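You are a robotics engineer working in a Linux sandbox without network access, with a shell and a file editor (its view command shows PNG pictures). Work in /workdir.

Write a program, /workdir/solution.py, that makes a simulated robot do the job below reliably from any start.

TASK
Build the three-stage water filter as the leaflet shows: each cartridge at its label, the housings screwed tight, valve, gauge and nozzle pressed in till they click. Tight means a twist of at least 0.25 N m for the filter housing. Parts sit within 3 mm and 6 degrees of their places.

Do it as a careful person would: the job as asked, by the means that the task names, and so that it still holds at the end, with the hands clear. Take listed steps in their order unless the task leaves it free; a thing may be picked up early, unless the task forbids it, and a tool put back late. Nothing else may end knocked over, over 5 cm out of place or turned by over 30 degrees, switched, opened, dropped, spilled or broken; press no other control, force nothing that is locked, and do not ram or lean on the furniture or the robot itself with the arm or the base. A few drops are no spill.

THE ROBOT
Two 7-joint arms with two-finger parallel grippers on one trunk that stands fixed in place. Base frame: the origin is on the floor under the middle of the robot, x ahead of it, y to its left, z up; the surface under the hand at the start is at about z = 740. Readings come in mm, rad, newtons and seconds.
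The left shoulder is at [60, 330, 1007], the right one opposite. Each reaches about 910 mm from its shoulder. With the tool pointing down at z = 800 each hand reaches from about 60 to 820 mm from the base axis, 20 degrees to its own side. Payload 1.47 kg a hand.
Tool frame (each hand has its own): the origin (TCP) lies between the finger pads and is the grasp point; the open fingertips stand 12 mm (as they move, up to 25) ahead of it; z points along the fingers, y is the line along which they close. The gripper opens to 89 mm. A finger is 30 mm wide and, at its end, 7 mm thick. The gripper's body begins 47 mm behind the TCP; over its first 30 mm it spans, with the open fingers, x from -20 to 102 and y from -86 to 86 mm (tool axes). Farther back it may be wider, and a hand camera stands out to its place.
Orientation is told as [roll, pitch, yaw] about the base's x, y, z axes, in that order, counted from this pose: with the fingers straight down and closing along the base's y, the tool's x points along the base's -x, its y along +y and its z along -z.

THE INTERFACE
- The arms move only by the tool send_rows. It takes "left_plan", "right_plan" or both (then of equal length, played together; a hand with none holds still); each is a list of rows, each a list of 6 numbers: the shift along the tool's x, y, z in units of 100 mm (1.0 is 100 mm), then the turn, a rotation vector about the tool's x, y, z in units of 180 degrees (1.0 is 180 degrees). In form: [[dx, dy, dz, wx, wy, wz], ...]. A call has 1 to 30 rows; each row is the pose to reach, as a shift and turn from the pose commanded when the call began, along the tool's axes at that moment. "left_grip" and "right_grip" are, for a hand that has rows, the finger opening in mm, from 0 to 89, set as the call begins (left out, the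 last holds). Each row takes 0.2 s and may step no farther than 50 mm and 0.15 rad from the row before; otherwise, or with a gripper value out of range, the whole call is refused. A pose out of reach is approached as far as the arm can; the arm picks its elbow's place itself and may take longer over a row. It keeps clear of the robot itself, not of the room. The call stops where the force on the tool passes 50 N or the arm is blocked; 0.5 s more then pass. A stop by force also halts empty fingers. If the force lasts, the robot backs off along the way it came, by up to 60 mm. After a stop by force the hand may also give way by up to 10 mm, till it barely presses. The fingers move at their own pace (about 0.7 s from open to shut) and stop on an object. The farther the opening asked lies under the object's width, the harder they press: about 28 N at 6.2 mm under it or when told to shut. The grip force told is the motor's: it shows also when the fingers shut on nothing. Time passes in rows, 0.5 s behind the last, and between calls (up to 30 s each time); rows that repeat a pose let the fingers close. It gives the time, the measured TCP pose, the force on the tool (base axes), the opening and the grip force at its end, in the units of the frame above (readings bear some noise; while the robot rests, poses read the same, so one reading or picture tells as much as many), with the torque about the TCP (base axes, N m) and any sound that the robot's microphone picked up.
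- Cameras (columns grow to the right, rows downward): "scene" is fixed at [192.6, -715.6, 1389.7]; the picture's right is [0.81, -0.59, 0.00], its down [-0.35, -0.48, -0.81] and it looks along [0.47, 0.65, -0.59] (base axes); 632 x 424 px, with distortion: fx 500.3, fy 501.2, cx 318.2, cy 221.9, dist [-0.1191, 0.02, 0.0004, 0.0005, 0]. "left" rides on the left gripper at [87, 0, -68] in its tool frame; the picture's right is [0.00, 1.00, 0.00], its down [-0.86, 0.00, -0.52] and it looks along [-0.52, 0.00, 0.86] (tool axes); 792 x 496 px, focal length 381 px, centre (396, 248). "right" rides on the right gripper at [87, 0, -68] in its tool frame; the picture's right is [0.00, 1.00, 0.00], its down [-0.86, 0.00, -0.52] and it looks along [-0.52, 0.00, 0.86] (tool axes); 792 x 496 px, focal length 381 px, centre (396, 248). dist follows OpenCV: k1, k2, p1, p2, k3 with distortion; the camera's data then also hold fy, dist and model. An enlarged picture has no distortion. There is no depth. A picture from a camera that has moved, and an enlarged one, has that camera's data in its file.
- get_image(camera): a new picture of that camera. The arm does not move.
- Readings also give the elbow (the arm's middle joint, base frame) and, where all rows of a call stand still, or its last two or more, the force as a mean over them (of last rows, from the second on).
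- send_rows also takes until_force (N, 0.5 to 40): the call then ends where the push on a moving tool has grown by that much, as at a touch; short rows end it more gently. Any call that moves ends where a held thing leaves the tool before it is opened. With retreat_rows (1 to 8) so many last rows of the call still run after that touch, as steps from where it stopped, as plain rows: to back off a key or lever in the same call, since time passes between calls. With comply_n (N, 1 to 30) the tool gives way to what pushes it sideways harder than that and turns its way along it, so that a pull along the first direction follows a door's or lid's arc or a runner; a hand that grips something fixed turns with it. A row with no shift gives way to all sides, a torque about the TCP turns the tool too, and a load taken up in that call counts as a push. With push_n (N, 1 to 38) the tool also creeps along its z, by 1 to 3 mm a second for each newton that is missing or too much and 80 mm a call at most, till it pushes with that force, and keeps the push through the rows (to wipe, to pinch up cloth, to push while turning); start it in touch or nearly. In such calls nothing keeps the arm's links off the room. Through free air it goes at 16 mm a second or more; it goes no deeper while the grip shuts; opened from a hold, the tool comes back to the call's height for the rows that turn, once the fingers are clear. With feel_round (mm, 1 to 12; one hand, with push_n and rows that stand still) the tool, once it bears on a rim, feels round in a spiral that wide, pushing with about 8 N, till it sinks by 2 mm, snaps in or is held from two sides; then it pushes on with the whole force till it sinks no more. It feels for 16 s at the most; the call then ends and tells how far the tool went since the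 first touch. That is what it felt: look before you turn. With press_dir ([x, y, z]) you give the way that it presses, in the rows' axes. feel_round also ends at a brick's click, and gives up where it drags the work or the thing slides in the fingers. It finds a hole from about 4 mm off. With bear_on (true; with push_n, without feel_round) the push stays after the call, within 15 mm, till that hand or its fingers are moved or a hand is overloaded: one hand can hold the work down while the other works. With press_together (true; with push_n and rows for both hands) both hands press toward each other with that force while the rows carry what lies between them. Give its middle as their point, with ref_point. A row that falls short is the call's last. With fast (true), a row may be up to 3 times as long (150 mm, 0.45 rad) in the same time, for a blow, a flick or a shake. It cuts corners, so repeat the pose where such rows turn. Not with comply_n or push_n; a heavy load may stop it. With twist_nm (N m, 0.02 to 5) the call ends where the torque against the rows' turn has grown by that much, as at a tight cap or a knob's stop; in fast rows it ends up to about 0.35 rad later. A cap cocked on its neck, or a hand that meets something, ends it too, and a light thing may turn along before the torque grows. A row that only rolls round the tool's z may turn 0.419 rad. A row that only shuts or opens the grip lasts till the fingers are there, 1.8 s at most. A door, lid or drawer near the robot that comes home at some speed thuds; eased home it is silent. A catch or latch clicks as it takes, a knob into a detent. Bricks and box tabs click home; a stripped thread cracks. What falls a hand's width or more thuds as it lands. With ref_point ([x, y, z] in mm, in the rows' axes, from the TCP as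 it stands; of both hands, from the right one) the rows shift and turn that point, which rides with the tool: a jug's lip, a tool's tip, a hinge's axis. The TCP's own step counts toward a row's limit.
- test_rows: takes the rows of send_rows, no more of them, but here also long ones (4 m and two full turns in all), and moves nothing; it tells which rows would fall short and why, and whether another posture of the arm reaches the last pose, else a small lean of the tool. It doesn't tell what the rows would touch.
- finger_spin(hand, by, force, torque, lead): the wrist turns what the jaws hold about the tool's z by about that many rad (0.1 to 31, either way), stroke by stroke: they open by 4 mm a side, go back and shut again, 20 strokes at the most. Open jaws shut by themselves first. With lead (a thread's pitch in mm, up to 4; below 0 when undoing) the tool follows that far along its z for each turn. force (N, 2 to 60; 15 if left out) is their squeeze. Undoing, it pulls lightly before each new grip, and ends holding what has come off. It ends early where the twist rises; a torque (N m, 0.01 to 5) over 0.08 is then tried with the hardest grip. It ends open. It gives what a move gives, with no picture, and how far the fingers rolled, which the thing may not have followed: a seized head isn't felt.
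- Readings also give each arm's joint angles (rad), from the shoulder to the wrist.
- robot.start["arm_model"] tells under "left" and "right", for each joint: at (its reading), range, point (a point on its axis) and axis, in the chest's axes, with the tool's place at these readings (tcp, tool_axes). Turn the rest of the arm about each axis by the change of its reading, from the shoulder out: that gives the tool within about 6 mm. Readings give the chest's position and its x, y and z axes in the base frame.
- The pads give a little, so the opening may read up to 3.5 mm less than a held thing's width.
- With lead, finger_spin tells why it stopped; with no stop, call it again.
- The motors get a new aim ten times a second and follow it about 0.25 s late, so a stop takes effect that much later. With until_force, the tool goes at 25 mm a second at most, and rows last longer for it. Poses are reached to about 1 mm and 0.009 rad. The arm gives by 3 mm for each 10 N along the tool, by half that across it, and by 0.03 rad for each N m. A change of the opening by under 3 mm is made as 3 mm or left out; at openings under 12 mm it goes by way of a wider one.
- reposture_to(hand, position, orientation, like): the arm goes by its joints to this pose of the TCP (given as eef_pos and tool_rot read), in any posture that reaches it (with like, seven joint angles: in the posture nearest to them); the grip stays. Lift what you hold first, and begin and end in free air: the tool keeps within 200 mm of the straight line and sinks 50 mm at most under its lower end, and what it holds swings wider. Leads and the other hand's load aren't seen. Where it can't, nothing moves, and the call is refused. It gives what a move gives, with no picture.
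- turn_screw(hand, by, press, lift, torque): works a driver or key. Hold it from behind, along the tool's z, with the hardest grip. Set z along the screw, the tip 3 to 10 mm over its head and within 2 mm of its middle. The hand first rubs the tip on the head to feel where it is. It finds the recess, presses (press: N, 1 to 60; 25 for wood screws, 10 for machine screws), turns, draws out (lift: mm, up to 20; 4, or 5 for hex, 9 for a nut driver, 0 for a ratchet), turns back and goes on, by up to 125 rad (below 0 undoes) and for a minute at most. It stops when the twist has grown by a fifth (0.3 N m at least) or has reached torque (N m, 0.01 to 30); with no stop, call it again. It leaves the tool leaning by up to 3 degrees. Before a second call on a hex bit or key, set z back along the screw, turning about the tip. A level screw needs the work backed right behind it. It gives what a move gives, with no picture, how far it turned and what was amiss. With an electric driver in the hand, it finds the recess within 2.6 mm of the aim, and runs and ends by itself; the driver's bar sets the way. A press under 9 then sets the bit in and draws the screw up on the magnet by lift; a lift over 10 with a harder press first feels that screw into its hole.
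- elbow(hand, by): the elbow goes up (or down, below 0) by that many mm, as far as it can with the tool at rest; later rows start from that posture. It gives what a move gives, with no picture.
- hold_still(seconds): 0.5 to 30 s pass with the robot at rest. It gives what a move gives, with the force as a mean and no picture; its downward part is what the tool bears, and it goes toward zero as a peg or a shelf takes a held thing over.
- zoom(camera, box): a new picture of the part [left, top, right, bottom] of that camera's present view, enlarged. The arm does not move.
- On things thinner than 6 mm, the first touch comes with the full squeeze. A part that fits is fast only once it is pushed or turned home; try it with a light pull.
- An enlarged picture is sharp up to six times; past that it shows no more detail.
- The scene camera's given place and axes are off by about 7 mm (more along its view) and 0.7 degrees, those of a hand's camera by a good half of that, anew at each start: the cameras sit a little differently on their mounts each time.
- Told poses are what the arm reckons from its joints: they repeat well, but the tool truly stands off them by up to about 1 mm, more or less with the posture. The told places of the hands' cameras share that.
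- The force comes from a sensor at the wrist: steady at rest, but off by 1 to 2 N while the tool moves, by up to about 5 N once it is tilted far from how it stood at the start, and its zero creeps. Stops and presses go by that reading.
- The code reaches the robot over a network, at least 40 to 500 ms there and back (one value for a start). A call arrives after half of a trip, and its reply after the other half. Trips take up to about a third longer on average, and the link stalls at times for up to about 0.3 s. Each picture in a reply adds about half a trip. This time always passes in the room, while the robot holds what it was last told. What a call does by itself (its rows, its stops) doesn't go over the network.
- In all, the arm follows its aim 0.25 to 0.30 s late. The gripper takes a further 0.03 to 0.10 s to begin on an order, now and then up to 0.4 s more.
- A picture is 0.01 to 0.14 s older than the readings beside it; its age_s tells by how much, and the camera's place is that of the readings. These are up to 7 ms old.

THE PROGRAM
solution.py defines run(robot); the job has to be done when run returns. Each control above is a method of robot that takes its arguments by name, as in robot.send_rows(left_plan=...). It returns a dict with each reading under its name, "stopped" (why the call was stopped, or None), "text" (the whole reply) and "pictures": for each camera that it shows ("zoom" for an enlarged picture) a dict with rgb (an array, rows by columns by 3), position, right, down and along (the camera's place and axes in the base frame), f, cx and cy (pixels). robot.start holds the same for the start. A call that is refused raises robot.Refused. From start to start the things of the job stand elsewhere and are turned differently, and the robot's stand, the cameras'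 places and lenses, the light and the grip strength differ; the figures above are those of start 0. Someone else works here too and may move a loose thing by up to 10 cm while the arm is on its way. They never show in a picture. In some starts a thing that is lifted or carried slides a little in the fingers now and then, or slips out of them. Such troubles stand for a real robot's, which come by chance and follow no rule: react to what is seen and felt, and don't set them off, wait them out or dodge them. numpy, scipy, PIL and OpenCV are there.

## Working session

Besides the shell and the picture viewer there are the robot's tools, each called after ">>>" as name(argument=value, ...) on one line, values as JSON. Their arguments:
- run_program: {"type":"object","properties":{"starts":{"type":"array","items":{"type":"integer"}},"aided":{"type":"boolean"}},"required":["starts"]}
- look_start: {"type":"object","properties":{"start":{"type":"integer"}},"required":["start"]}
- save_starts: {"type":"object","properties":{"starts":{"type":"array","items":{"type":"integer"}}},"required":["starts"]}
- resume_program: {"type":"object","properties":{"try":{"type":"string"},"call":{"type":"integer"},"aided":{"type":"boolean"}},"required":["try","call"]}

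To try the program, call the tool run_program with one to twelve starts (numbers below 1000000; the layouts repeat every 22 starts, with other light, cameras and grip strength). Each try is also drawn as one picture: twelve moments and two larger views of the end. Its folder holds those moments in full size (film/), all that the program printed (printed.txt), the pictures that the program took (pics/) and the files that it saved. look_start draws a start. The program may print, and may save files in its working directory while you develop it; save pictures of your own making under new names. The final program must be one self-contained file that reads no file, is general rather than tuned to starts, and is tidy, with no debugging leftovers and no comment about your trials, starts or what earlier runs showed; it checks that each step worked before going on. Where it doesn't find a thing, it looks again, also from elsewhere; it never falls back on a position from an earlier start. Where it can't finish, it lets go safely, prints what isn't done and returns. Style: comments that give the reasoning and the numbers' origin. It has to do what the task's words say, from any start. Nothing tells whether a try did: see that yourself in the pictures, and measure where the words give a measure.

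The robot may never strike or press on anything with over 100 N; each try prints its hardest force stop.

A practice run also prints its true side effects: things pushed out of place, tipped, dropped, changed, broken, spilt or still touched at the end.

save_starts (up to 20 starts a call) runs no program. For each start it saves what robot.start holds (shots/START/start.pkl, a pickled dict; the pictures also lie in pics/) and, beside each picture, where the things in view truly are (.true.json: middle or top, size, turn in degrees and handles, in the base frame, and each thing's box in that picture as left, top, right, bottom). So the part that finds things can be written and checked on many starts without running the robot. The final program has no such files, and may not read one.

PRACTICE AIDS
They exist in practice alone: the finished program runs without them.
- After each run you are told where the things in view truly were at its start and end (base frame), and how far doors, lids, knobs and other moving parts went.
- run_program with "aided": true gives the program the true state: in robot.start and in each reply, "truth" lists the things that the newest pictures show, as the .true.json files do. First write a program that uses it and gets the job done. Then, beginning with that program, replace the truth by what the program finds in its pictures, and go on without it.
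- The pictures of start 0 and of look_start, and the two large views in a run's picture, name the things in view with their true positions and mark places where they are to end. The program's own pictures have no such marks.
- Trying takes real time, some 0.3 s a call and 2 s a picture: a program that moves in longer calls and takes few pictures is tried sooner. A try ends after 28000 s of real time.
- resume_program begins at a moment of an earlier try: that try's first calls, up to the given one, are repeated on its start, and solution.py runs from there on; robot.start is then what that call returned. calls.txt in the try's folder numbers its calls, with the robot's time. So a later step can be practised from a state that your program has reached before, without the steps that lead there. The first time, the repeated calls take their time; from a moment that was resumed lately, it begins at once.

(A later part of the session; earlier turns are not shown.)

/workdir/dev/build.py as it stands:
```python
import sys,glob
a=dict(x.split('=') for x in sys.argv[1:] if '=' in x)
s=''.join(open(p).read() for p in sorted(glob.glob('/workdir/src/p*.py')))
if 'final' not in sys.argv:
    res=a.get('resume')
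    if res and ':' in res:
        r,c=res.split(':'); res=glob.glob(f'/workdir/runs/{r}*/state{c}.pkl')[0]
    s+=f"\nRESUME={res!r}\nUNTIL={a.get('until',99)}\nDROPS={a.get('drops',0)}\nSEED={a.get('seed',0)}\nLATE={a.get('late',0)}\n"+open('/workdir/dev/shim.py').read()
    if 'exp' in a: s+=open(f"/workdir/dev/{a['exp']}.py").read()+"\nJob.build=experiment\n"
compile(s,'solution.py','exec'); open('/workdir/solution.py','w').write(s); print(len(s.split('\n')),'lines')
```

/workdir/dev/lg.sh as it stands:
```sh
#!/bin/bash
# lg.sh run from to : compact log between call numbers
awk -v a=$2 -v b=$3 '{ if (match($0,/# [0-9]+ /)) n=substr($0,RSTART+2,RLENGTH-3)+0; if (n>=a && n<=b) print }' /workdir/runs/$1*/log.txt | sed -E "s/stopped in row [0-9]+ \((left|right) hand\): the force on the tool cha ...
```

```bash
cd /workdir; dev/lg.sh 067 0 999; python3 dev/build.py resume=064_start3005:440
```

```text
== 11 filter housing call 440 t 0 cpu 0
> tighten filter housing
 # 441 1507s R send 1 {g: 76.0} [640.7 -18.5 962.1] F [-0.3 0.9 0.4] w 75.7 
 # 443 1514s R send 16 {u: 5} [640.8 -18.9 877.4] F [-0.3 0.9 0.7] w 75.7 
 # 444 1515s R send 1 [641.3 -17. 877.3] F [-0.1 0.9 0.5] w 75.7 
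 # 445 1578s R fing {'by': 22, 'force': 20, 'torque': 0.45, 'lead': 3} [639.6 -18.1 876.5] F [0.2 0.8 0.2] w 66.9 ['fingers rolled: 17.977', 'strokes: 7']
 # 446 1580s R send 1 {g: 0.0} [639.5 -17.9 876.6] F [-0.2 0.5 2.8] w 53.7 
 # 447 1582s R send 14 {u: 8} [640.1 -18. 881.8] F [ 0.5 0.8 -0.1] w 53.7 TOUCH
 # 448 1584s R send 9 {u: 8} [638.9 -17.5 891.9] F [-0.3 0.6 -0.3] w 53.7 
 # 449 1587s R send 14 {u: 3.5} [640.2 -18.1 882.5] F [ 1.2 0.7 -3.1] w 53.7 TOUCH
 # 450 1589s R send 5 {u: 3.5} [639.9 -17.7 882.6] F [-0.5 0.6 0.5] w 53.7 TOUCH
 # 451 1590s R send 1 {g: 76.0} [639.8 -17.6 882.5] F [-0.2 0.9 0.6] w 75.7 
 # 452 1652s R fing {'by': 22, 'force': 20, 'torque': 0.45, 'lead': 3} [640.3 -17.6 876.5] F [-0.2 0.9 0.5] w 66.9 ['fingers rolled: 15.533', 'strokes: 6']
 # 453 1654s R send 1 {g: 0.0} [640.3 -17.6 876.6] F [0.6 1.4 0.5] Tz -0.05 w 53.7 
 # 454 1656s R send 14 {u: 8} [640.3 -17.6 876.6] F [-1.2 0.5 0.4] w 53.7 TOUCH
 # 455 1658s R send 14 {u: 8} [640.3 -17.6 876.6] F [-1.2 0.8 0.4] w 53.7 TOUCH
 # 456 1659s R send 1 {g: 76.0} [640.4 -17.5 876.8] F [0.1 0.8 0.3] w 75.7 
 # 457 1681s R fing {'by': 22, 'force': 20, 'torque': 0.45, 'lead': 3} [640.4 -17.2 876.9] F [-0.5 0.8 0.1] w 67.5 the twist at the wrist rose to the torque asked for ['fingers rolled: 0.628', 'strokes: 2']
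 # 458 1682s R send 1 {g: 76.0} [640.4 -17.2 876.9] F [-0.6 0.9 0.2] w 75.7 
 # 459 1684s R send 7 [640. -17.1 947. ] F [-0.3 0.9 0.4] w 75.7 
 > feel_in_place filter housing filter housing
 > set_fingers_on filter housing
 # 460 1686s R send 1 {g: 0.0} [640.1 -17.3 947. ] F [-0.4 0.9 0.3] w 0.0 
 # 462 1696s R send 30 {u: 3} [641.5 -18.1 909.6] F [-0.2 0.9 0.1] w 0.0 
 # 463 1700s R send 20 {u: 3} [641.2 -18.5 892.2] F [0.1 0.7 0.7] w 0.0 TOUCH
 # 464 1701s R send 6 {u: 3} [641.2 -18.6 892.2] F [-0.1 0.6 0.7] w 0.0 TOUCH
 < set_fingers_on 33.9
 # 465 1703s R send 3 [640.9 -18.8 962. ] F [-0.1 0.9 0.3] w 0.0 
# 466 1704s R send 1 {g: 14.0} [641. -18.8 962.1] F [-0.1 0.9 0.3] w 14.1 
END calls 468 t 1709 cpu 1 pics 0
2694 lines
```

>>> resume_program(try="064_start3005", call=440)

```text
start 3005: the program ran to its end; ended at 1866 s after 342 calls; force stops 0; side effects: none; picture: runs/068_start3005/film.png
truly, at the start (base frame, mm): seal ring middle [530.0, -218.0, 760.0], turned -83.0 degrees; core tube middle [523.0, -326.0, 790.0], turned -98.0 degrees; sediment cartridge middle [706.0, 375.0, 776.0], turned 60.0 degrees; seal ring middle [620.0, -207.0, 760.0], turned -83.0 degrees; core tube middle [572.0, -332.0, 790.0], turned -98.0 degrees; carbon cartridge middle [745.0, 246.0, 776.0], turned -4.0 degrees; seal ring middle [709.0, -196.0, 760.0], turned -83.0 degrees; core tube middle [622.0, -339.0, 790.0], turned -98.0 degrees; resin cartridge middle [588.0, 289.0, 776.0], turned -78.0 degrees; filter housing middle [564.0, 441.0, 767.0], turned 160.0 degrees; filter housing middle [672.0, 485.0, 767.0], turned -154.0 degrees; filter housing middle [768.0, 504.0, 767.0], turned 50.0 degrees; inlet valve middle [736.0, 39.0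, 749.0], turned 5.0 degrees; pressure gauge middle [723.0, -55.0, 762.0], turned -41.0 degrees; outlet nozzle middle [888.0, -46.0, 747.0], turned 42.0 degrees; tube block middle [572.0, -332.0, 755.0], turned -98.0 degrees
truly, at the end (base frame, mm): seal ring middle [639.0, 157.0, 772.0], turned -5.0 degrees; sediment cartridge middle [640.0, 158.0, 820.0], turned -30.0 degrees; seal ring middle [639.0, 70.0, 772.0], turned -74.0 degrees; core tube middle [640.0, -18.0, 814.0], turned 90.0 degrees; carbon cartridge middle [640.0, 69.0, 820.0], turned 26.0 degrees; seal ring middle [639.0, -18.0, 772.0], turned -137.0 degrees; core tube middle [640.0, 70.0, 814.0], turned 150.0 degrees; resin cartridge middle [640.0, -18.0, 820.0], turned 43.0 degrees; filter housing middle [640.0, 158.0, 821.0], turned -127.0 degrees; filter housing middle [640.0, 70.0, 821.0], turned 58.0 degrees; filter housing middle [640.0, -18.0, 821.0], turned 58.0 degrees; inlet valve middle [608.0, 238.0, 804.0], turned -90.0 degrees; pressure gauge middle [672.0, 238.0, 794.0], turned -90.0 degrees; outlet nozzle middle [640.0, -109.0, 813.0], turned -92.0 degrees
[782] END calls 782 t 1865 cpu 41 pics 53
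```

```bash
cd /workdir; dev/lg.sh 068 0 490
```

```text
== call 440 t 0 cpu 0
== call 440 t 0 cpu 0
== 11 filter housing call 440 t 0 cpu 0
> take filter housing
 > come_to filter housing
 # 441 1185s L send 1 {g: 65.72} [640.4 70.3 962.4] F [-0.4 0.4 -0.4] w 66.0 
 # 443 1188s L send 3 [762.8 522.4 845.4] F [-0.4 0.2 -0.5] w 66.0 
 # 444 picture 0 left come_to
 < come_to left lean 32/60 cost 1.5 w 52 s 0 o 66 back 0/0 
 # 445 1190s L send 1 [762.9 522.3 845.6] F [-0.6 0.3 -0.3] w 66.0 
 # 446 1196s L send 28 {u: 5} [763.6 523. 775.1] F [-0.3 0.1 -0.3] w 66.0 
 # 447 1197s L send 1 {g: 39.72} [763.8 523.1 775.4] F [ 0. 0.2 -0.5] w 52.4 
 # 448 1198s L send 1 {g: 0.0} [763.7 523.1 775.4] F [ 0.1 0.3 -0.2] w 52.4 
 # 449 1201s L send 10 {u: 14} [763.2 522.3 805. ] F [-0.5 0.2 -1. ] w 52.4 
> insert filter housing
 # 450 1202s L send 5 [763. 522.4 909.6] F [-0.2 -0.2 -1.4] w 52.4 
 # 453 picture 1 left aim
 > measure_load
 < measure_load [641.7 -18.8 883.3] share 0.68 
 > mouth filter housing
 < mouth [ -0.4 -0. 118. ]
 # 454 1210s L send 1 [634.7 -23.2 937.2] F [ 0. 1.1 -2.1] Tz -0.09 w 52.4 
 > lower
 # 455 1214s L send 16 {u: 3.5} [635.5 -24.2 918.3] F [ 0.2 0.6 -2.1] w 52.4 
 # 456 1221s L send 30 {u: 3.5} [635.3 -23.8 882.7] F [ 0.3 0.9 -1.7] Tz -0.05 w 52.4 
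 # 457 1228s L send 30 {u: 3.5} [635. -24.1 847.6] F [-0.2 1.1 -1.5] Tz -0.08 w 52.4 
 # 458 1229s L send 4 {u: 3.5} [634.9 -24.1 847.6] F [ 0.2 1.3 -0.9] Tz -0.05 w 52.4 TOUCH
 # 459 1230s L send 5 {u: 3.5} [634.9 -24.2 847.6] F [ 0.1 1.3 -0.6] Tz -0.07 w 52.4 TOUCH
 # 460 1231s L send 1 [634.9 -24.2 847.6] F [ 0.1 1.3 -0.9] Tz -0.07 w 52.4 
 # 461 1232s L send 1 {g: 67.4} [634.9 -24.1 847.6] F [ 0.1 1.1 -1.1] Tz -0.08 w 66.9 
 # 462 1234s L send 7 [635. -23.9 917.8] F [ 0.2 0.8 -1.4] Tz -0.06 w 66.9 
 # 463 picture 2 left insert
 > seen_at filter housing
 < seen_at merit 0.19 
> tighten filter housing
 # 464 1236s L send 1 [634.8 -23.6 933.4] F [ 0.3 0.6 -1.3] w 66.9 
 # 467 1241s R send 1 {g: 76.0} [ 250.6 -479.9 1129.6] F [-0.8 0.6 0.6] w 75.9 
 # 470 1250s R send 16 {u: 5} [641.2 -18. 878.1] F [-1. 0.8 0.5] w 75.9 
 # 471 1319s R fing {'by': 22, 'force': 20, 'torque': 0.45, 'lead': 3} [640.3 -17.6 870.2] F [-0.7 0.9 0.7] w 66.9 the twist at the wrist rose to the torque asked for ['fingers rolled: 15.673', 'strokes: 8']
 # 472 1321s R send 1 {g: 76.0} [640.3 -17.6 870.2] F [-0.5 0.9 0.6] w 75.9 
 # 473 1323s R send 7 [639.9 -17.5 939.8] F [-0.5 1.2 0. ] w 75.9 
 > feel_in_place filter housing filter housing
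 > set_fingers_on filter housing
 # 474 1324s R send 1 {g: 0.0} [640. -17.6 940.5] F [-0.3 1.1 0.6] w 0.0 
 # 476 1335s R send 30 {u: 3} [641.3 -17.5 908.7] F [-0.6 1.1 0.9] w 0.0 
 # 477 1339s R send 20 {u: 3} [641.2 -17.6 892.4] F [-0.2 1.4 1.1] w 0.0 TOUCH
 # 478 1340s R send 6 {u: 3} [641.1 -17.6 892.4] F [-0.3 1.2 1.3] w 0.0 TOUCH
 < set_fingers_on 34.1
 # 479 1342s R send 3 [640.6 -18.2 961.2] F [-0.4 1.4 0.3] w 0.0 
== 12 inlet valve call 479 t 1342 cpu 4
> take inlet valve
 > come_to inlet valve
 # 482 1348s L send 1 {g: 39.78} [ 249.9 479.8 1129.6] F [-0.4 0.5 -0.1] w 40.0 
 # 484 1353s L send 3 [444.2 172.3 839.7] F [0. 0.2 0.1] w 40.0 
 # 485 picture 3 left come_to
 < come_to left lean 40/50 cost 0.5 w 26 s 0 o 40 back 0/0 
 # 486 1354s L send 1 [445. 171.2 840.1] F [0.1 0. 0.3] w 40.0 
 # 487 1360s L send 28 {u: 5} [445. 171.3 770.7] F [-0.1 0. 0.3] w 40.0 
 # 488 1362s L send 1 {g: 0.0} [444.9 171.3 770.7] F [0. 0.2 0.5] w 26.4 
 # 489 1364s L send 10 {u: 14} [444.6 171.3 799.9] F [ 0. -0.1 -0.2] w 26.4 
> insert inlet valve
 # 490 1366s L send 5 [444.7 171.3 905.4] F [-0.1 0.2 0.1] w 26.4 
```

```bash
cd /workdir; python3 dev/build.py
```

```text
2694 lines
```

>>> run_program(starts=[4008,4017,4005,4009,4013,4018])

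```text
start 4008: the program ran to its end; ended at 1677 s after 753 calls; force stops 0; side effects: none; picture: runs/069_start4008/film.png
truly, at the start (base frame, mm): seal ring middle [502.0, -290.0, 760.0], turned -96.0 degrees; core tube middle [525.0, -428.0, 790.0], turned -72.0 degrees; sediment cartridge middle [617.0, 309.0, 776.0], turned -162.0 degrees; seal ring middle [591.0, -300.0, 760.0], turned -96.0 degrees; core tube middle [573.0, -413.0, 790.0], turned -72.0 degrees; carbon cartridge middle [796.0, 286.0, 776.0], turned 15.0 degrees; seal ring middle [681.0, -309.0, 760.0], turned -96.0 degrees; core tube middle [620.0, -398.0, 790.0], turned -72.0 degrees; resin cartridge middle [575.0, 231.0, 776.0], turned 172.0 degrees; filter housing middle [516.0, 362.0, 767.0], turned -63.0 degrees; filter housing middle [593.0, 453.0, 767.0], turned -27.0 degrees; filter housing middle [692.0, 425.0, 767.0], turned 43.0 degrees; inlet valve middle [773.0, 24.0, 748.0], turned -120.0 degrees; pressure gauge middle [731.0, -168.0, 762.0], turned 79.0 degrees; outlet nozzle middle [904.0, -148.0, 747.0], turned 27.0 degrees; tube block middle [573.0, -413.0, 755.0], turned -72.0 degrees
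truly, at the end (base frame, mm): seal ring middle [640.0, 57.0, 772.0], turned 163.0 degrees; core tube middle [640.0, 58.0, 814.0], turned -178.0 degrees; sediment cartridge middle [640.0, 58.0, 820.0], turned -12.0 degrees; carbon cartridge middle [639.0, -29.0, 820.0], turned -15.0 degrees; resin cartridge middle [640.0, -119.0, 820.0], turned -53.0 degrees; filter housing middle [640.0, -30.0, 821.0], turned 11.0 degrees; filter housing middle [640.0, -118.0, 821.0], turned 27.0 degrees; filter housing middle [640.0, 58.0, 821.0], turned -19.0 degrees; inlet valve middle [608.0, 138.0, 804.0], turned -90.0 degrees; pressure gauge middle [672.0, 138.0, 794.0], turned -90.0 degrees; outlet nozzle middle [640.0, -208.0, 813.0], turned -91.0 degrees
[184] Trying again, as the outlet nozzle has rolled away.
[753] END calls 753 t 1677 cpu 152 pics 112

start 4017: the program ran to its end; ended at 1910 s after 769 calls; force stops 0; side effects: none; picture: runs/069_start4017/film.png
truly, at the start (base frame, mm): seal ring middle [530.0, -218.0, 760.0], turned -83.0 degrees; core tube middle [523.0, -326.0, 790.0], turned -98.0 degrees; sediment cartridge middle [706.0, 375.0, 776.0], turned 60.0 degrees; seal ring middle [620.0, -207.0, 760.0], turned -83.0 degrees; core tube middle [572.0, -332.0, 790.0], turned -98.0 degrees; carbon cartridge middle [745.0, 246.0, 776.0], turned -4.0 degrees; seal ring middle [709.0, -196.0, 760.0], turned -83.0 degrees; core tube middle [622.0, -339.0, 790.0], turned -98.0 degrees; resin cartridge middle [588.0, 289.0, 776.0], turned -78.0 degrees; filter housing middle [564.0, 441.0, 767.0], turned 160.0 degrees; filter housing middle [672.0, 485.0, 767.0], turned -154.0 degrees; filter housing middle [768.0, 504.0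, 767.0], turned 50.0 degrees; inlet valve middle [736.0, 39.0, 749.0], turned 5.0 degrees; pressure gauge middle [723.0, -55.0, 762.0], turned -41.0 degrees; outlet nozzle middle [888.0, -46.0, 747.0], turned 42.0 degrees; tube block middle [572.0, -332.0, 755.0], turned -98.0 degrees
truly, at the end (base frame, mm): sediment cartridge middle [640.0, 158.0, 820.0], turned -90.0 degrees; seal ring middle [639.0, -18.0, 772.0], turned 39.0 degrees; core tube middle [640.0, -18.0, 814.0], turned 90.0 degrees; carbon cartridge middle [640.0, 70.0, 820.0], turned 26.0 degrees; seal ring middle [639.0, 69.0, 772.0], turned -121.0 degrees; resin cartridge middle [641.0, -18.0, 820.0], turned 43.0 degrees; filter housing middle [640.0, 158.0, 821.0], turned -144.0 degrees; filter housing middle [640.0, 70.0, 821.0], turned 58.0 degrees; filter housing middle [640.0, -18.0, 821.0], turned 56.0 degrees; inlet valve middle [608.0, 238.0, 804.0], turned -90.0 degrees; pressure gauge middle [672.0, 238.0, 794.0], turned -90.0 degrees; outlet nozzle middle [640.0, -108.0, 813.0], turned -91.0 degrees
[769] END calls 769 t 1910 cpu 228 pics 117

start 4005: the program ran to its end; ended at 2134 s after 880 calls; force stops 0; side effects: none; picture: runs/069_start4005/film.png
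truly, at the start (base frame, mm): seal ring middle [524.0, -221.0, 760.0], turned -88.0 degrees; core tube middle [571.0, -347.0, 790.0], turned -87.0 degrees; sediment cartridge middle [705.0, 317.0, 776.0], turned -119.0 degrees; seal ring middle [614.0, -218.0, 760.0], turned -88.0 degrees; core tube middle [621.0, -345.0, 790.0], turned -87.0 degrees; carbon cartridge middle [811.0, 265.0, 776.0], turned 126.0 degrees; seal ring middle [704.0, -216.0, 760.0], turned -88.0 degrees; core tube middle [671.0, -343.0, 790.0], turned -87.0 degrees; resin cartridge middle [543.0, 298.0, 776.0], turned -57.0 degrees; filter housing middle [435.0, 439.0, 767.0], turned 163.0 degrees; filter housing middle [586.0, 410.0, 767.0], turned -69.0 degrees; filter housing middle [719.0, 457.0, 767.0], turned 49.0 degrees; inlet valve middle [717.0, 92.0, 748.0], turned 155.0 degrees; pressure gauge middle [743.0, -99.0, 762.0], turned -7.0 degrees; outlet nozzle middle [835.0, -126.0, 747.0], turned -155.0 degrees
truly, at the end (base frame, mm): seal ring middle [641.0, 158.0, 772.0], turned 92.0 degrees; core tube middle [640.0, 158.0, 814.0], turned 151.0 degrees; sediment cartridge middle [641.0, 158.0, 820.0], turned -149.0 degrees; seal ring middle [639.0, 70.0, 772.0], turned -131.0 degrees; carbon cartridge middle [640.0, 71.0, 820.0], turned -10.0 degrees; resin cartridge middle [640.0, -19.0, 820.0], turned 63.0 degrees; filter housing middle [640.0, 70.0, 821.0], turned 11.0 degrees; filter housing middle [640.0, -18.0, 821.0], turned 44.0 degrees; filter housing middle [640.0, 158.0, 821.0], turned -105.0 degrees; inlet valve middle [608.0, 238.0, 804.0], turned -90.0 degrees; pressure gauge middle [672.0, 238.0, 794.0], turned -91.0 degrees; outlet nozzle middle [640.0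, -108.0, 813.0], turned -91.0 degrees
[176] Trying again, as the inlet valve left the fingers.
[300] Trying again, as the carbon cartridge seems not to be where it was.
[597] Trying again, as the pressure gauge seems not to be where it was.
[880] END calls 880 t 2134 cpu 254 pics 138

start 4009: the program ran to its end; ended at 2002 s after 874 calls; force stops 0; side effects: none; picture: runs/069_start4009/film.png
truly, at the start (base frame, mm): seal ring middle [590.0, -299.0, 760.0], turned -86.0 degrees; core tube middle [634.0, -397.0, 790.0], turned -108.0 degrees; sediment cartridge middle [748.0, 253.0, 776.0], turned -91.0 degrees; seal ring middle [680.0, -293.0, 760.0], turned -86.0 degrees; core tube middle [681.0, -413.0, 790.0], turned -108.0 degrees; carbon cartridge middle [756.0, 163.0, 776.0], turned 64.0 degrees; seal ring middle [770.0, -287.0, 760.0], turned -86.0 degrees; core tube middle [729.0, -428.0, 790.0], turned -108.0 degrees; resin cartridge middle [476.0, 248.0, 776.0], turned 47.0 degrees; filter housing middle [495.0, 377.0, 767.0], turned 124.0 degrees; filter housing middle [617.0, 397.0, 767.0], turned -92.0 degrees; filter housing middle [819.0, 465.0, 767.0], turned 86.0 degrees; inlet valve middle [729.0, -42.0, 748.0], turned -28.0 degrees; pressure gauge middle [829.0, -174.0, 762.0], turned -22.0 degrees; outlet nozzle middle [733.0, -196.0, 747.0], turned -20.0 degrees; seal holder middle [680.0, -293.0, 750.0], turned -86.0 degrees
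truly, at the end (base frame, mm): sediment cartridge middle [640.0, 57.0, 820.0], turned -61.0 degrees; core tube middle [640.0, -118.0, 814.0], turned 73.0 degrees; carbon cartridge middle [640.0, -30.0, 820.0], turned -12.0 degrees; seal ring middle [641.0, -118.0, 772.0], turned -114.0 degrees; resin cartridge middle [640.0, -119.0, 820.0], turned 61.0 degrees; filter housing middle [640.0, -118.0, 821.0], turned 25.0 degrees; filter housing middle [640.0, 58.0, 821.0], turned -143.0 degrees; filter housing middle [640.0, -30.0, 821.0], turned -14.0 degrees; inlet valve middle [608.0, 138.0, 804.0], turned -90.0 degrees; pressure gauge middle [672.0, 138.0, 794.0], turned -91.0 degrees; outlet nozzle middle [640.0, -208.0, 813.0], turned -91.0 degrees
[325] Trying again, as the filter housing seems not to be where it was.
[380] Trying again, as the filter housing left the fingers.
[874] END calls 874 t 2002 cpu 276 pics 129

start 4013: the program ran to its end; ended at 2411 s after 1210 calls; force stops 0; side effects: none; picture: runs/069_start4013/film.png
truly, at the start (base frame, mm): seal ring middle [553.0, -338.0, 760.0], turned -79.0 degrees; core tube middle [543.0, -438.0, 790.0], turned -84.0 degrees; sediment cartridge middle [649.0, 309.0, 776.0], turned 40.0 degrees; seal ring middle [642.0, -321.0, 760.0], turned -79.0 degrees; core tube middle [593.0, -433.0, 790.0], turned -84.0 degrees; carbon cartridge middle [747.0, 282.0, 776.0], turned -45.0 degrees; seal ring middle [730.0, -304.0, 760.0], turned -79.0 degrees; core tube middle [642.0, -428.0, 790.0], turned -84.0 degrees; resin cartridge middle [622.0, 238.0, 776.0], turned -111.0 degrees; filter housing middle [551.0, 338.0, 767.0], turned -31.0 degrees; filter housing middle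 [701.0, 400.0, 767.0], turned 57.0 degrees; filter housing middle [794.0, 458.0, 767.0], turned 37.0 degrees; inlet valve middle [785.0, 9.0, 748.0], turned -30.0 degrees; pressure gauge middle [871.0, -108.0, 762.0], turned -159.0 degrees; outlet nozzle middle [858.0, -220.0, 747.0], turned -86.0 degrees; tube block middle [593.0, -433.0, 755.0], turned -84.0 degrees
truly, at the end (base frame, mm): seal ring middle [640.0, -29.0, 772.0], turned -42.0 degrees; core tube middle [395.0, 34.0, 747.0], turned -129.0 degrees; sediment cartridge middle [649.0, 309.0, 776.0], turned 40.0 degrees; seal ring middle [639.0, 57.0, 772.0], turned 25.0 degrees; core tube middle [640.0, -30.0, 814.0], turned 31.0 degrees; carbon cartridge middle [747.0, 282.0, 776.0], turned -45.0 degrees; seal ring middle [640.0, -117.0, 772.0], turned -60.0 degrees; core tube middle [640.0, 58.0, 814.0], turned 165.0 degrees; resin cartridge middle [622.0, 238.0, 776.0], turned -111.0 degrees; filter housing middle [551.0, 338.0, 767.0], turned -31.0 degrees; filter housing middle [701.0, 400.0, 767.0], turned 57.0 degrees; filter housing middle [794.0, 458.0, 767.0], turned 37.0 degrees; inlet valve middle [785.0, 9.0, 748.0], turned -30.0 degrees; pressure gauge middle [871.0, -108.0, 762.0], turned -159.0 degrees; outlet nozzle middle [858.0, -220.0, 747.0], turned -86.0 degrees
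[116] Trying again, as the fingers did not close on the seal ring.
[197] Trying again, as the outlet nozzle seems not to be where it was.
[232] Trying again, as the fingers did not close on the seal ring.
[291] Trying again, as the seal ring does not keep still.
[392] Trying again, as the core tube is not at its place.
[492] Trying again, as the core tube does not go into its place.
[606] Trying again, as the core tube does not go into its place.
[705] Trying again, as no core tube is to be seen.
[749] Trying again, as no core tube is to be seen.
[799] Trying again, as no core tube is to be seen.
[841] Trying again, as no core tube is to be seen.
[888] Trying again, as no core tube is to be seen.
[938] Trying again, as no core tube is to be seen.
[989] Trying again, as no core tube is to be seen.
[1030] Trying again, as no core tube is to be seen.
[1053] Trying again, as the core tube seems not to be where it was.
[1105] Trying again, as no core tube is to be seen.
[1157] Trying again, as no core tube is to be seen.
[1207] Trying again, as no core tube is to be seen.
[1207] Giving up: 12 attempts have failed. Not fitted: core tube, sediment cartridge, carbon cartridge, resin cartridge, filter housing, filter housing, filter housing, inlet valve, pressure gauge, outlet nozzle.
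[1210] END calls 1210 t 2412 cpu 553 pics 332

start 4018: the program ran to its end; ended at 2023 s after 835 calls; force stops 0; side effects: none; picture: runs/069_start4018/film.png
truly, at the start (base frame, mm): seal ring middle [538.0, -254.0, 760.0], turned -90.0 degrees; core tube middle [632.0, -356.0, 790.0], turned -103.0 degrees; sediment cartridge middle [726.0, 295.0, 776.0], turned 58.0 degrees; seal ring middle [628.0, -254.0, 760.0], turned -90.0 degrees; core tube middle [680.0, -367.0, 790.0], turned -103.0 degrees; carbon cartridge middle [718.0, 229.0, 776.0], turned 14.0 degrees; seal ring middle [718.0, -255.0, 760.0], turned -90.0 degrees; core tube middle [729.0, -379.0, 790.0], turned -103.0 degrees; resin cartridge middle [505.0, 157.0, 776.0], turned 58.0 degrees; filter housing middle [372.0, 428.0, 767.0], turned 121.0 degrees; filter housing middle [636.0, 464.0, 767.0], turned 161.0 degrees; filter housing middle [768.0, 417.0, 767.0], turned 131.0 degrees; inlet valve middle [766.0, 78.0, 748.0], turned -82.0 degrees; pressure gauge middle [729.0, -121.0, 762.0], turned -20.0 degrees; outlet nozzle middle [904.0, -99.0, 747.0], turned 91.0 degrees; seal holder middle [628.0, -254.0, 750.0], turned -90.0 degrees
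truly, at the end (base frame, mm): core tube middle [640.0, 108.0, 814.0], turned 135.0 degrees; sediment cartridge middle [640.0, 109.0, 820.0], turned -137.0 degrees; seal ring middle [640.0, 108.0, 772.0], turned 13.0 degrees; carbon cartridge middle [640.0, 21.0, 820.0], turned 15.0 degrees; seal ring middle [641.0, 20.0, 772.0], turned -55.0 degrees; resin cartridge middle [640.0, -67.0, 820.0], turned 44.0 degrees; filter housing middle [640.0, -68.0, 821.0], turned 12.0 degrees; filter housing middle [640.0, 20.0, 821.0], turned 56.0 degrees; filter housing middle [640.0, 108.0, 821.0], turned -32.0 degrees; inlet valve middle [608.0, 188.0, 804.0], turned -90.0 degrees; pressure gauge middle [672.0, 188.0, 794.0], turned -91.0 degrees; outlet nozzle middle [640.0, -159.0, 813.0], turned -91.0 degrees
[748] Trying again, as the fingers did not close on the outlet nozzle.
[835] END calls 835 t 2023 cpu 252 pics 126
```

```bash
cd /workdir; dev/lg.sh 069_start4013 345 720 "repo|pictures_from" | cut -c1-200
```

```text
 # 345 picture 73 right aim
 > measure_load
 < measure_load [641. 57.7 804.7] share 0.64 
 > mouth core tube
 < mouth [-0.3 -2.3 43.6]
 # 346 597s R send 1 [636.4 53.7 889.1] F [ 0. -0.7 -0.8] w 12.8 
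 > lower
 # 347 601s R send 16 {u: 3.5} [636.9 53.8 870.9] F [-0.5 -0.4 1.3] w 12.8 
 # 348 603s R send 11 {u: 3.5} [636.8 53.7 871. ] F [-0.1 -0.5 0.4] w 12.8 TOUCH
 # 349 604s R send 12 {u: 3.5} [636.7 53.6 871. ] F [ 0. -0.3 0.3] w 12.8 TOUCH
 # 350 609s R send 2 {'push_n': 5, 'feel_round': 4} [637.3 54.7 856.8] F [ 0. -0.4 0. ] w 12.8 stopped in row 2 (right hand): it sank and bears again, or is held from two sides
 # 351 609s R send 1 [637.3 54.8 856.8] F [-0.1 -0.6 -0.2] w 12.8 
 # 352 610s R send 1 {g: 27.8} [637.3 54.8 856.8] F [ 0. -0.4 -0.5] w 27.6 
 # 353 612s R send 7 [637.4 54.8 927.2] F [ 0.1 -0.3 -0.8] w 27.6 
 > feel_in_place core tube core tube
 > set_fingers_on core tube
 # 356 619s L send 1 {g: 0.0} [ 250.3 480. 1129.9] F [-0.2 -0.2 -0.2] w 0.0 
 # 359 630s L send 30 {u: 3} [638.9 57.8 892. ] F [ 0. -0.1 -0.1] w 0.0 
 # 360 632s L send 20 {u: 3} [639.6 57.6 882.1] F [0.2 0. 0.6] w 0.0 TOUCH
 # 361 634s L send 12 {u: 3} [639.3 57.7 882.1] F [-0.1 -0.1 0.6] w 0.0 TOUCH
 < set_fingers_on 29.8
 # 362 635s L send 3 [639.1 57.8 952.1] F [ 0.2 -0.3 -0.2] w 0.0 
== 4 core tube call 362 t 635 cpu 84
> take core tube
 > come_to core tube
 # 365 641s R send 1 {g: 26.36} [ 250.1 -480.2 1129.9] F [ 0. -0.1 -0.7] w 27.6 
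 # 368 picture 74 right come_to
 gone? core tube False moved 1.6 
 < come_to right lean 15/15 cost 0.1 w 12 s 0 o 26 back 0/0 
 # 369 647s R send 1 [ 592.8 -432.3 903.6] F [-0.1 0. -0.5] w 27.6 
 # 370 653s R send 28 {u: 5} [ 593. -432.8 834. ] F [-0.1 -0.1 -0.3] w 27.6 
 # 371 654s R send 1 {g: 0.0} [ 593.1 -432.8 834. ] F [-0.1 -0.1 -0.2] w 12.8 
 # 372 658s R send 10 {u: 14} [ 592.8 -432.8 863.3] F [-0.2 0.2 -0.6] w 12.8 
> insert core tube
 # 373 659s R send 4 [ 592.7 -432.2 953.4] F [ 0.1 0. -0.7] w 12.8 
 # 376 665s R send 3 [636.3 -30.1 895.2] F [-0.1 -0.3 -0.6] w 12.8 
 # 377 picture 75 right aim
 > measure_load
 < measure_load [638.4 -32.6 803.1] share 0.50 
 > mouth core tube
 < mouth [-1.6 -1.2 43.4]
 # 378 667s R send 1 [635.8 -29.5 888.9] F [-0.2 -0.2 -0.8] w 12.8 
 > lower
 # 379 671s R send 16 {u: 3.5} [635.5 -29.2 871.4] F [-0.3 -0.2 1. ] w 12.8 
 # 380 672s R send 11 {u: 3.5} [635.3 -29.2 871.4] F [-0.2 -0.3 0.1] w 12.8 TOUCH
 # 381 674s R send 12 {u: 3.5} [635.4 -29.1 871.4] F [-0.3 -0.1 0.1] w 12.8 TOUCH
 # 382 679s R send 2 {'push_n': 5, 'feel_round': 4} [637.3 -32.1 857.4] F [ 0. -0.5 -0.4] w 12.8 stopped in row 2 (right hand): it sank and bears again, or is held from two sides
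 # 383 680s R send 1 [637.4 -31.9 857.4] F [-0.1 -0.2 -0.4] w 12.8 
 # 384 681s R send 1 {g: 27.8} [637.3 -31.9 858.5] F [ 0. -0.4 -0.6] w 27.6 
 # 385 683s R send 7 [637.6 -31.9 927.3] F [-0.1 -0.3 -0.8] w 27.6 
 > feel_in_place core tube core tube
 > set_fingers_on core tube
 # 386 684s R send 1 {g: 0.0} [637.5 -31.5 927.4] F [-0.1 -0.2 -0.7] w 0.0 
 # 389 697s R send 30 {u: 3} [639.2 -30. 892. ] F [-0.2 -0.3 -0.3] w 0.0 
 # 390 700s R send 20 {u: 3} [639. -30.1 879. ] F [-0.3 -0.3 0.1] w 0.0 TOUCH
 # 391 702s R send 9 {u: 3} [638.7 -30.3 879. ] F [-0.1 -0.2 0.3] w 0.0 TOUCH
 < set_fingers_on 26.7
 # 392 703s R send 3 [638.5 -30. 949.4] F [-0.2 -0.2 -0.2] w 0.0 
Trying again, as the core tube is not at its place.
> recover
 # 393 704s R send 1 {g: 14.0} [638.5 -30.2 949.2] F [-0.1 -0.1 -0.2] w 14.0 
 # 395 707s R send 1 {g: 89.0} [ 588.5 -116.8 980. ] F [-0.1 -0.2 -0.5] w 88.8 
 > take_stock
 gone? fitting block False moved 4.1 
 gone? inlet valve False moved 2.7 
 gone? pressure gauge False moved 6.4 
 gone? outlet nozzle False moved 1.6 
 < take_stock missing ['core tube']
 # 416 752s L send 1 {g: 89.0} [ 370.8 629.5 1097.2] F [ 0.1 -0.3 -0.2] w 88.8 
 > take_stock
 gone? seal holder False moved 3.2 
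 gone? tube block False moved 2.3 
 gone? inlet valve False moved 3.4 
 gone? pressure gauge False moved 2.6 
 gone? core tube False moved 2.5 
 < take_stock missing ['core tube']
> take core tube
 > come_to core tube
 # 444 805s R send 1 {g: 26.36} [ 741.2 -236.4 900. ] F [-0.2 -0.1 -0.4] w 26.8 
 # 446 picture 94 right come_to
 gone? tube block False moved 2.3 
 gone? core tube False moved 1.5 
 < come_to right lean 15/15 cost 0.1 w 12 s 0 o 26 back 0/0 
 # 447 809s R send 1 [ 545.1 -438.1 903.4] F [-0.3 0.1 -0.3] w 26.8 
 # 448 815s R send 28 {u: 5} [ 544.9 -438. 833.4] F [-0.1 0. -0.2] w 26.8 
 # 449 816s R send 1 {g: 0.0} [ 544.9 -438. 833.4] F [-0.1 -0.1 -0.2] w 12.8 
 # 450 819s R send 10 {u: 14} [ 545.1 -438.1 863.7] F [-0.1 -0.1 -0.3] w 12.8 
> insert core tube
 # 451 820s R send 4 [ 545.3 -438.2 954.2] F [-0.2 -0.2 -0.2] w 12.8 
 # 453 825s R send 3 [643.2 -28.2 922.6] F [ 0. -2.3 27.7] w 12.8 
 # 454 picture 95 right aim
 > measure_load
 < measure_load [647.3 -30.4 817.7] share 0.36 
 > mouth core tube
 < mouth [-1.3 -1.3 43.3]
 # 455 830s R send 1 [638.6 -29.8 922.8] F [ 1.4 -1.1 11. ] w 12.8 
 # 456 picture 96 right aim
 > measure_load
 < measure_load [642.6 -31. 818.1] share 0.36 
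 > mouth core tube
 < mouth [-1.7 -1.4 43.4]
 # 457 834s R send 1 [638.4 -29.5 922.8] F [ 1. -1.1 11.2] w 12.8 
 # 458 picture 97 right aim
 > measure_load
 < measure_load [638.4 -31.5 799.1] share 0.42 
 > mouth core tube
 < mouth [-1.5 -1.6 43.3]
 # 459 836s R send 1 [636.3 -30.2 922.6] F [ 0.2 -0.5 2.6] w 12.8 
 # 460 837s R send 1 [636.3 -30.4 922.6] F [ 0.5 -0.4 3.6] w 12.8 
 > lower
 # 461 838s R send 16 {u: 3.5} [636.2 -31.2 922.8] F [ 0.1 -0.2 0.7] w 12.8 TOUCH
 # 462 840s R send 18 {u: 3.5} [635.2 -30.8 923. ] F [-0.1 -0.4 0.6] w 12.8 TOUCH
 # 463 841s R send 18 {u: 3.5} [634.8 -31.2 923. ] F [ 0. -0.3 0.3] w 12.8 TOUCH
 # 464 858s R send 2 {'push_n': 5, 'feel_round': 4} [633.9 -31.7 922.8] F [ 0.3 -0.3 4.3] w 12.8 ['the right tool went since the first touch: [-1.3, -0.3, -0.1]']
 # 465 859s R send 1 [633.4 -31.5 922.8] F [ 0.4 -0.9 2.7] w 12.8 
 # 466 861s R send 29 {u: 3.5} [633.7 -31.7 922.8] F [ 0.1 -0.4 0.3] w 12.8 TOUCH
 # 467 862s R send 28 {u: 3.5} [633.7 -31.9 922.7] F [ 0.2 -0.3 0.4] w 12.8 TOUCH
 # 468 864s R send 3 [633.4 -32.5 946.7] F [-0.2 -0.5 -0.7] w 12.8 
 # 469 864s R send 1 [637.2 -29.5 948. ] F [-0.2 -0.4 -0.7] w 12.8 
 # 470 picture 98 right aim
 > measure_load
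 < measure_load [641.4 -32.3 808.7] share 0.25 
 > mouth core tube
 < mouth [-1.4 -1.3 43.5]
 # 471 868s R send 2 [634.3 -30.3 936.5] F [ 0.1 -0.3 -0.7] w 12.8 
 > lower
 # 472 872s R send 16 {u: 3.5} [634.6 -29.9 922.6] F [-0.2 -0.4 0.1] w 12.8 TOUCH
 # 473 874s R send 4 {u: 3.5} [634.7 -29.9 922.6] F [-0.1 -0.3 0.1] w 12.8 TOUCH
 # 474 891s R send 2 {'push_n': 5, 'feel_round': 4} [634.3 -30.1 922.6] F [-0.1 -0.3 3.9] w 12.8 ['the right tool went since the first touch: [-1.0, 0.1, 0.0]']
 # 475 892s R send 1 [633.9 -30. 922.5] F [ 0. -0.4 2.9] w 12.8 
 # 476 893s R send 15 {u: 3.5} [634.1 -30. 922.4] F [-0.3 -0.5 -0.2] w 12.8 TOUCH
 # 477 895s R send 14 {u: 3.5} [633.2 -29.2 922.7] F [-0.1 -0.5 0. ] w 12.8 TOUCH
 # 478 896s R send 14 {u: 3.5} [633.2 -29.4 922.7] F [-0.2 -0.4 0. ] w 12.8 TOUCH
 # 479 897s R send 3 [632.8 -30. 947.1] F [-0.1 -0.3 -0.8] w 12.8 
 # 480 898s R send 1 [635.1 -28.4 946.9] F [ 0. -0.5 -0.6] w 12.8 
 # 481 picture 99 right aim
 > measure_load
 < measure_load [637.6 -32.7 807.7] share 0.27 
 > mouth core tube
 < mouth [-1.6 -1.7 43.4]
 # 482 902s R send 2 [633.3 -29.1 936.7] F [-0.4 -0.4 -0.5] w 12.8 
 # 483 902s R send 1 [633.9 -29.8 936.9] F [-0.4 -0.4 -0.8] w 12.8 
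 > lower
 # 484 906s R send 16 {u: 3.5} [635.2 -29.9 922.6] F [-0.2 -0.4 0. ] w 12.8 TOUCH
 # 485 908s R send 5 {u: 3.5} [634.7 -30.3 922.6] F [-0.2 -0.3 0.2] w 12.8 TOUCH
 # 486 925s R send 2 {'push_n': 5, 'feel_round': 4} [634.4 -29.5 922.7] F [ 0. -0.5 4.3] w 12.8 ['the right tool went since the first touch: [-1.0, 0.1, 0.0]']
 # 487 926s R send 1 [634.9 -29.4 922.7] F [-0.3 -0.5 3.3] w 12.8 
 # 488 927s R send 16 {u: 3.5} [634.8 -30. 922.7] F [-0.2 -0.3 -0.1] w 12.8 TOUCH
 # 489 929s R send 15 {u: 3.5} [633.5 -29.9 922.7] F [-0.1 -0.5 0.1] w 12.8 TOUCH
 # 490 930s R send 15 {u: 3.5} [634.3 -29.5 922.7] F [-0.2 -0.4 0. ] w 12.8 TOUCH
 # 491 932s R send 15 {u: 3.5} [634. -29.6 922.7] F [-0.1 -0.3 0.1] w 12.8 TOUCH
 # 492 933s R send 3 [633.5 -29.9 946.3] F [-0.2 -0.5 -0.7] w 12.8 
Trying again, as the core tube does not go into its place.
> recover
 # 493 934s R send 3 [ 633.6 -29.4 1007. ] F [-0.2 -0.5 -0.7] w 12.8 
 > set_down
 # 496 940s R send 4 [443.2 -1.4 919.4] F [-0.4 -0.1 0.2] w 12.8 
 # 497 947s R send 30 {u: 3} [443.2 -1.3 883.8] F [-0.2 -0.1 0.1] w 12.8 
 # 498 950s R send 11 {u: 3} [442.9 -1.5 871.3] F [-0.2 -0.1 -0.1] w 12.8 
 # 499 950s R send 1 [443. -1.4 871.6] F [-0.1 -0.1 -0.1] w 12.8 
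 # 500 952s R send 1 {g: 27.8} [443. -1.4 871.6] F [-0.1 -0.1 0. ] w 27.6 
 # 501 954s R send 7 [443.2 -1.6 942.2] F [-0.2 0. -0.3] w 27.6 
 # 502 picture 100 right set_down
 gone? core tube False moved 6.6 
 # 503 955s R send 1 {g: 41.6} [443.3 -1.4 942. ] F [-0.2 -0.1 -0.3] w 41.6 
 > take_stock
 # 521 994s R send 1 {g: 89.0} [680.6 -55.2 968.4] F [-0.8 -0.1 -0.4] w 88.8 
 < take_stock missing ['core tube']
 > take_stock
 gone? tube block False moved 2.5 
 < take_stock missing ['core tube']
> take core tube
 > come_to core tube
 # 561 1070s L send 1 {g: 26.78} [ 250. 480. 1129.5] F [ 0.2 -0.3 -0.4] w 26.8 
 # 564 picture 119 left come_to
 < come_to left lean 15/15 cost 0.1 w 13 s 0 o 27 back 0/0 
 # 565 1076s L send 1 [447.1 -5.9 897.5] F [-0.1 -0.3 -0.5] w 26.8 
 # 566 1082s L send 28 {u: 5} [447. -5.9 827.8] F [-0.1 -0.4 -0.3] w 26.8 
 # 567 1083s L send 1 {g: 0.0} [447. -5.9 827.8] F [ 0.1 -0.2 -0.1] w 12.8 
 # 568 1086s L send 10 {u: 14} [446.9 -6.3 857.7] F [ 0.1 -0.3 -0.6] w 12.8 
> insert core tube
 # 569 1087s L send 5 [446.5 -5.7 962.4] F [ 0. -0.2 -0.7] w 12.8 
 # 572 1093s L send 3 [641. -32.2 921.1] F [-1.5 -0.6 25.6] w 12.8 
 # 573 picture 120 left aim
 > measure_load
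 < measure_load [642.6 -35.1 815. ] share 0.41 
 > mouth core tube
 < mouth [ 0.1 -0.5 43.9]
 # 574 1095s L send 1 [639.6 -29.5 921. ] F [-0.2 -0.4 6.6] w 12.8 
 # 575 picture 121 left aim
 > measure_load
 < measure_load [640.4 -32.1 795.4] share 0.46 
 > mouth core tube
 < mouth [-0.1 -0.5 43.9]
 # 576 1097s L send 1 [638.9 -29.1 923.7] F [ 0. -0.4 -0.6] w 12.8 
 > lower
 # 577 1099s L send 16 {u: 3.5} [638.8 -29. 921.3] F [-0.2 -0.3 0.3] w 12.8 TOUCH
 # 578 1101s L send 14 {u: 3.5} [639. -29.2 921.3] F [-0.1 -0.2 0.1] w 12.8 TOUCH
 # 579 1118s L send 2 {'push_n': 5, 'feel_round': 4} [639.1 -31.3 921. ] F [ 0. -0.2 4.2] w 12.8 ['the left tool went since the first touch: [-0.4, -1.3, -0.1]']
 # 580 1119s L send 1 [639.3 -30.6 921.3] F [-0.2 -0.2 3.4] w 12.8 
 # 581 1120s L send 25 {u: 3.5} [639.2 -31.2 921. ] F [ 0. -0.5 0.1] w 12.8 TOUCH
 # 582 1122s L send 24 {u: 3.5} [639. -30.5 921.1] F [ 0.2 -0.1 0.4] w 12.8 TOUCH
 # 583 1123s L send 3 [638.5 -30.5 945.3] F [-0.1 -0.4 -0.4] w 12.8 
 # 584 1124s L send 1 [638. -28. 944.8] F [ 0. -0.3 -0.6] w 12.8 
 # 585 picture 122 left aim
 > measure_load
 < measure_load [642.8 -36.9 808. ] share 0.36 
 > mouth core tube
 < mouth [-0.2 -0.3 43.8]
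 # 586 1127s L send 1 [637.8 -27.2 944.8] F [ 0.1 -0.2 -0.3] w 12.8 
 # 587 picture 123 left aim
 > measure_load
 < measure_load [638.9 -30.1 807.6] share 0.40 
 > mouth core tube
 < mouth [ 0. -0.9 43.9]
 # 588 1128s L send 1 [638.9 -28.4 935.5] F [-0.3 -0.3 -0.2] w 12.8 
 > lower
 # 589 1132s L send 16 {u: 3.5} [638.6 -28.9 921.3] F [-0.1 -0.3 0.4] w 12.8 TOUCH
 # 590 1134s L send 5 {u: 3.5} [638.4 -28.4 921.3] F [-0.2 -0.5 0.6] w 12.8 TOUCH
 # 591 1151s L send 2 {'push_n': 5, 'feel_round': 4} [638.3 -28.4 921.4] F [ 0. -0.3 4.2] w 12.8 ['the left tool went since the first touch: [-1.0, 0.4, -0.1]']
 # 592 1152s L send 1 [638.2 -28. 921.2] F [ 0.2 -0.5 3.3] w 12.8 
 # 593 1153s L send 16 {u: 3.5} [638. -28.1 921.2] F [-0.1 -0.3 -0.1] w 12.8 TOUCH
 # 594 1155s L send 15 {u: 3.5} [637.8 -28.6 921.2] F [-0.2 -0.3 -0.1] w 12.8 TOUCH
 # 595 1156s L send 3 [637.6 -28. 945.9] F [-0.2 -0.3 -0.6] w 12.8 
 # 596 1157s L send 1 [638.5 -27.4 945.8] F [ 0.1 -0.4 -0.3] w 12.8 
 # 597 picture 124 left aim
 > measure_load
 < measure_load [638.4 -29.7 808.4] share 0.40 
 > mouth core tube
 < mouth [ 0. -0.6 43.8]
 # 598 1160s L send 1 [638.3 -29.5 935.9] F [-0.1 -0.8 0. ] w 12.8 
 # 599 1161s L send 1 [640.1 -28.3 934.5] F [ 0. -0.1 -0.4] w 12.8 
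 > lower
 # 600 1165s L send 16 {u: 3.5} [640.4 -28.5 921.4] F [ 0. -0.3 0.2] w 12.8 TOUCH
 # 601 1166s L send 5 {u: 3.5} [640.6 -29.1 921.2] F [-0.1 -0.3 0.5] w 12.8 TOUCH
 # 602 1184s L send 2 {'push_n': 5, 'feel_round': 4} [640. -30.1 921.4] F [-0.2 -0.1 4.4] w 12.8 ['the left tool went since the first touch: [-0.2, -1.0, 0.1]']
 # 603 1184s L send 1 [640.4 -29.7 921.3] F [-0.1 0. 2.8] w 12.8 
 # 604 1186s L send 16 {u: 3.5} [640.2 -30.2 921.3] F [ 0.2 -0.3 0.1] w 12.8 TOUCH
 # 605 1187s L send 15 {u: 3.5} [640.5 -29.6 921.3] F [ 0.2 -0.3 0.4] w 12.8 TOUCH
 # 606 1188s L send 3 [639.6 -29.2 945.1] F [-0.2 -0.2 -0.3] w 12.8 
Trying again, as the core tube does not go into its place.
> recover
 # 607 1190s L send 3 [ 640.1 -29.2 1004.2] F [ 0. -0.3 -0.5] w 12.8 
 > set_down
 # 610 1196s L send 4 [439.8 -2.3 917.8] F [ 0.2 -0.2 0.1] w 12.8 
 # 611 1202s L send 30 {u: 3} [439.4 -1.5 882.1] F [-0.2 -0.3 -0.3] w 12.8 
 # 612 1205s L send 11 {u: 3} [439.3 -1.8 868.8] F [ 0. -0.4 -0.4] w 12.8 
 # 613 1206s L send 1 [439.5 -2.1 870.3] F [ 0.1 -0.4 -0.4] w 12.8 
 # 614 1207s L send 1 {g: 27.8} [439.5 -2.1 870.4] F [ 0. -0.2 -0.4] w 27.6 
 # 615 1209s L send 7 [439.7 -2. 940.3] F [ 0.1 -0.2 -0.4] w 27.6 
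 # 616 picture 125 left set_down
 gone? core tube False moved 19.2 
 # 617 1210s L send 1 {g: 41.6} [439.7 -2. 940.2] F [ 0.1 -0.3 -0.4] w 41.6 
 # 619 1213s L send 1 {g: 89.0} [529.2 20. 981. ] F [-0.2 -0.5 -0.4] w 88.8 
 > take_stock
 gone? core tube True moved 0.0 
 < take_stock missing ['core tube', 'core tube']
 > take_stock
 < take_stock missing ['core tube']
> take core tube
 > come_to core tube
 # 684 1363s L send 1 {g: 26.78} [398.1 86.1 900.9] F [ 0. -0.4 -0.3] w 26.8 
 # 687 picture 150 left come_to
 gone? core tube False moved 1.6 
 < come_to left lean 15/15 cost 0.1 w 13 s 0 o 27 back 0/0 
 # 688 1371s L send 1 [636.9 -30.3 941.6] F [ 0.1 -0.1 -0.4] w 26.8 
 # 689 1377s L send 28 {u: 5} [637.7 -30.4 871.9] F [ 0.2 -0.2 -0.3] w 26.4 
 # 690 1378s L send 1 {g: 0.0} [637.6 -30.3 871.9] F [ 0.2 -0.3 -0.3] w 12.8 
 # 691 1381s L send 10 {u: 14} [637.4 -30.7 902.1] F [ 0.2 -0.2 -0.4] w 12.8 
> insert core tube
 # 692 1382s L send 3 [637.5 -29.7 961.5] F [ 0.6 -0.3 -0.5] w 12.8 
 # 696 1391s L send 3 [637. -28.1 897. ] F [-0.2 0. -0.1] w 12.8 
 # 697 picture 151 left aim
 > measure_load
 < measure_load [639.2 -31.9 793.8] share 0.52 
 > mouth core tube
 < mouth [-0.1 -0.6 43.7]
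 # 698 1393s L send 1 [637.9 -28.4 900.6] F [ 0.2 -0.1 -0.5] w 12.8 
 > lower
 # 699 1397s L send 16 {u: 3.5} [638. -28.7 882.7] F [ 0.2 -0.4 -0.4] w 12.8 
 # 700 1400s L send 11 {u: 3.5} [638.4 -28.6 871.6] F [ 0.2 -0.1 0.4] w 12.8 TOUCH
 # 701 1402s L send 3 {u: 3.5} [638.4 -28.6 871.6] F [ 0.1 -0.1 0.3] w 12.8 TOUCH
 # 702 1402s L send 1 [638.5 -28.6 871.6] F [0.1 0.2 0. ] w 12.8 
 # 703 1403s L send 1 {g: 27.8} [638.1 -27.9 871.7] F [ 0. -0.2 -0.1] w 27.6 
 # 704 1405s L send 7 [637.9 -28.1 941.8] F [ 0. -0.1 -0.4] w 27.6 
 # 705 picture 152 left insert
 > seen_at core tube
 < seen_at merit 0.34 
== 5 core tube call 705 t 1405 cpu 233
Trying again, as no core tube is to be seen.
> recover
 # 706 1407s L send 1 {g: 41.6} [637.8 -28.3 942. ] F [ 0.2 -0.2 -0.1] w 41.6 
 > take_stock
 gone? seal holder False moved 3.4 
 gone? outlet nozzle False moved 1.9 
 < take_stock missing ['core tube']
```

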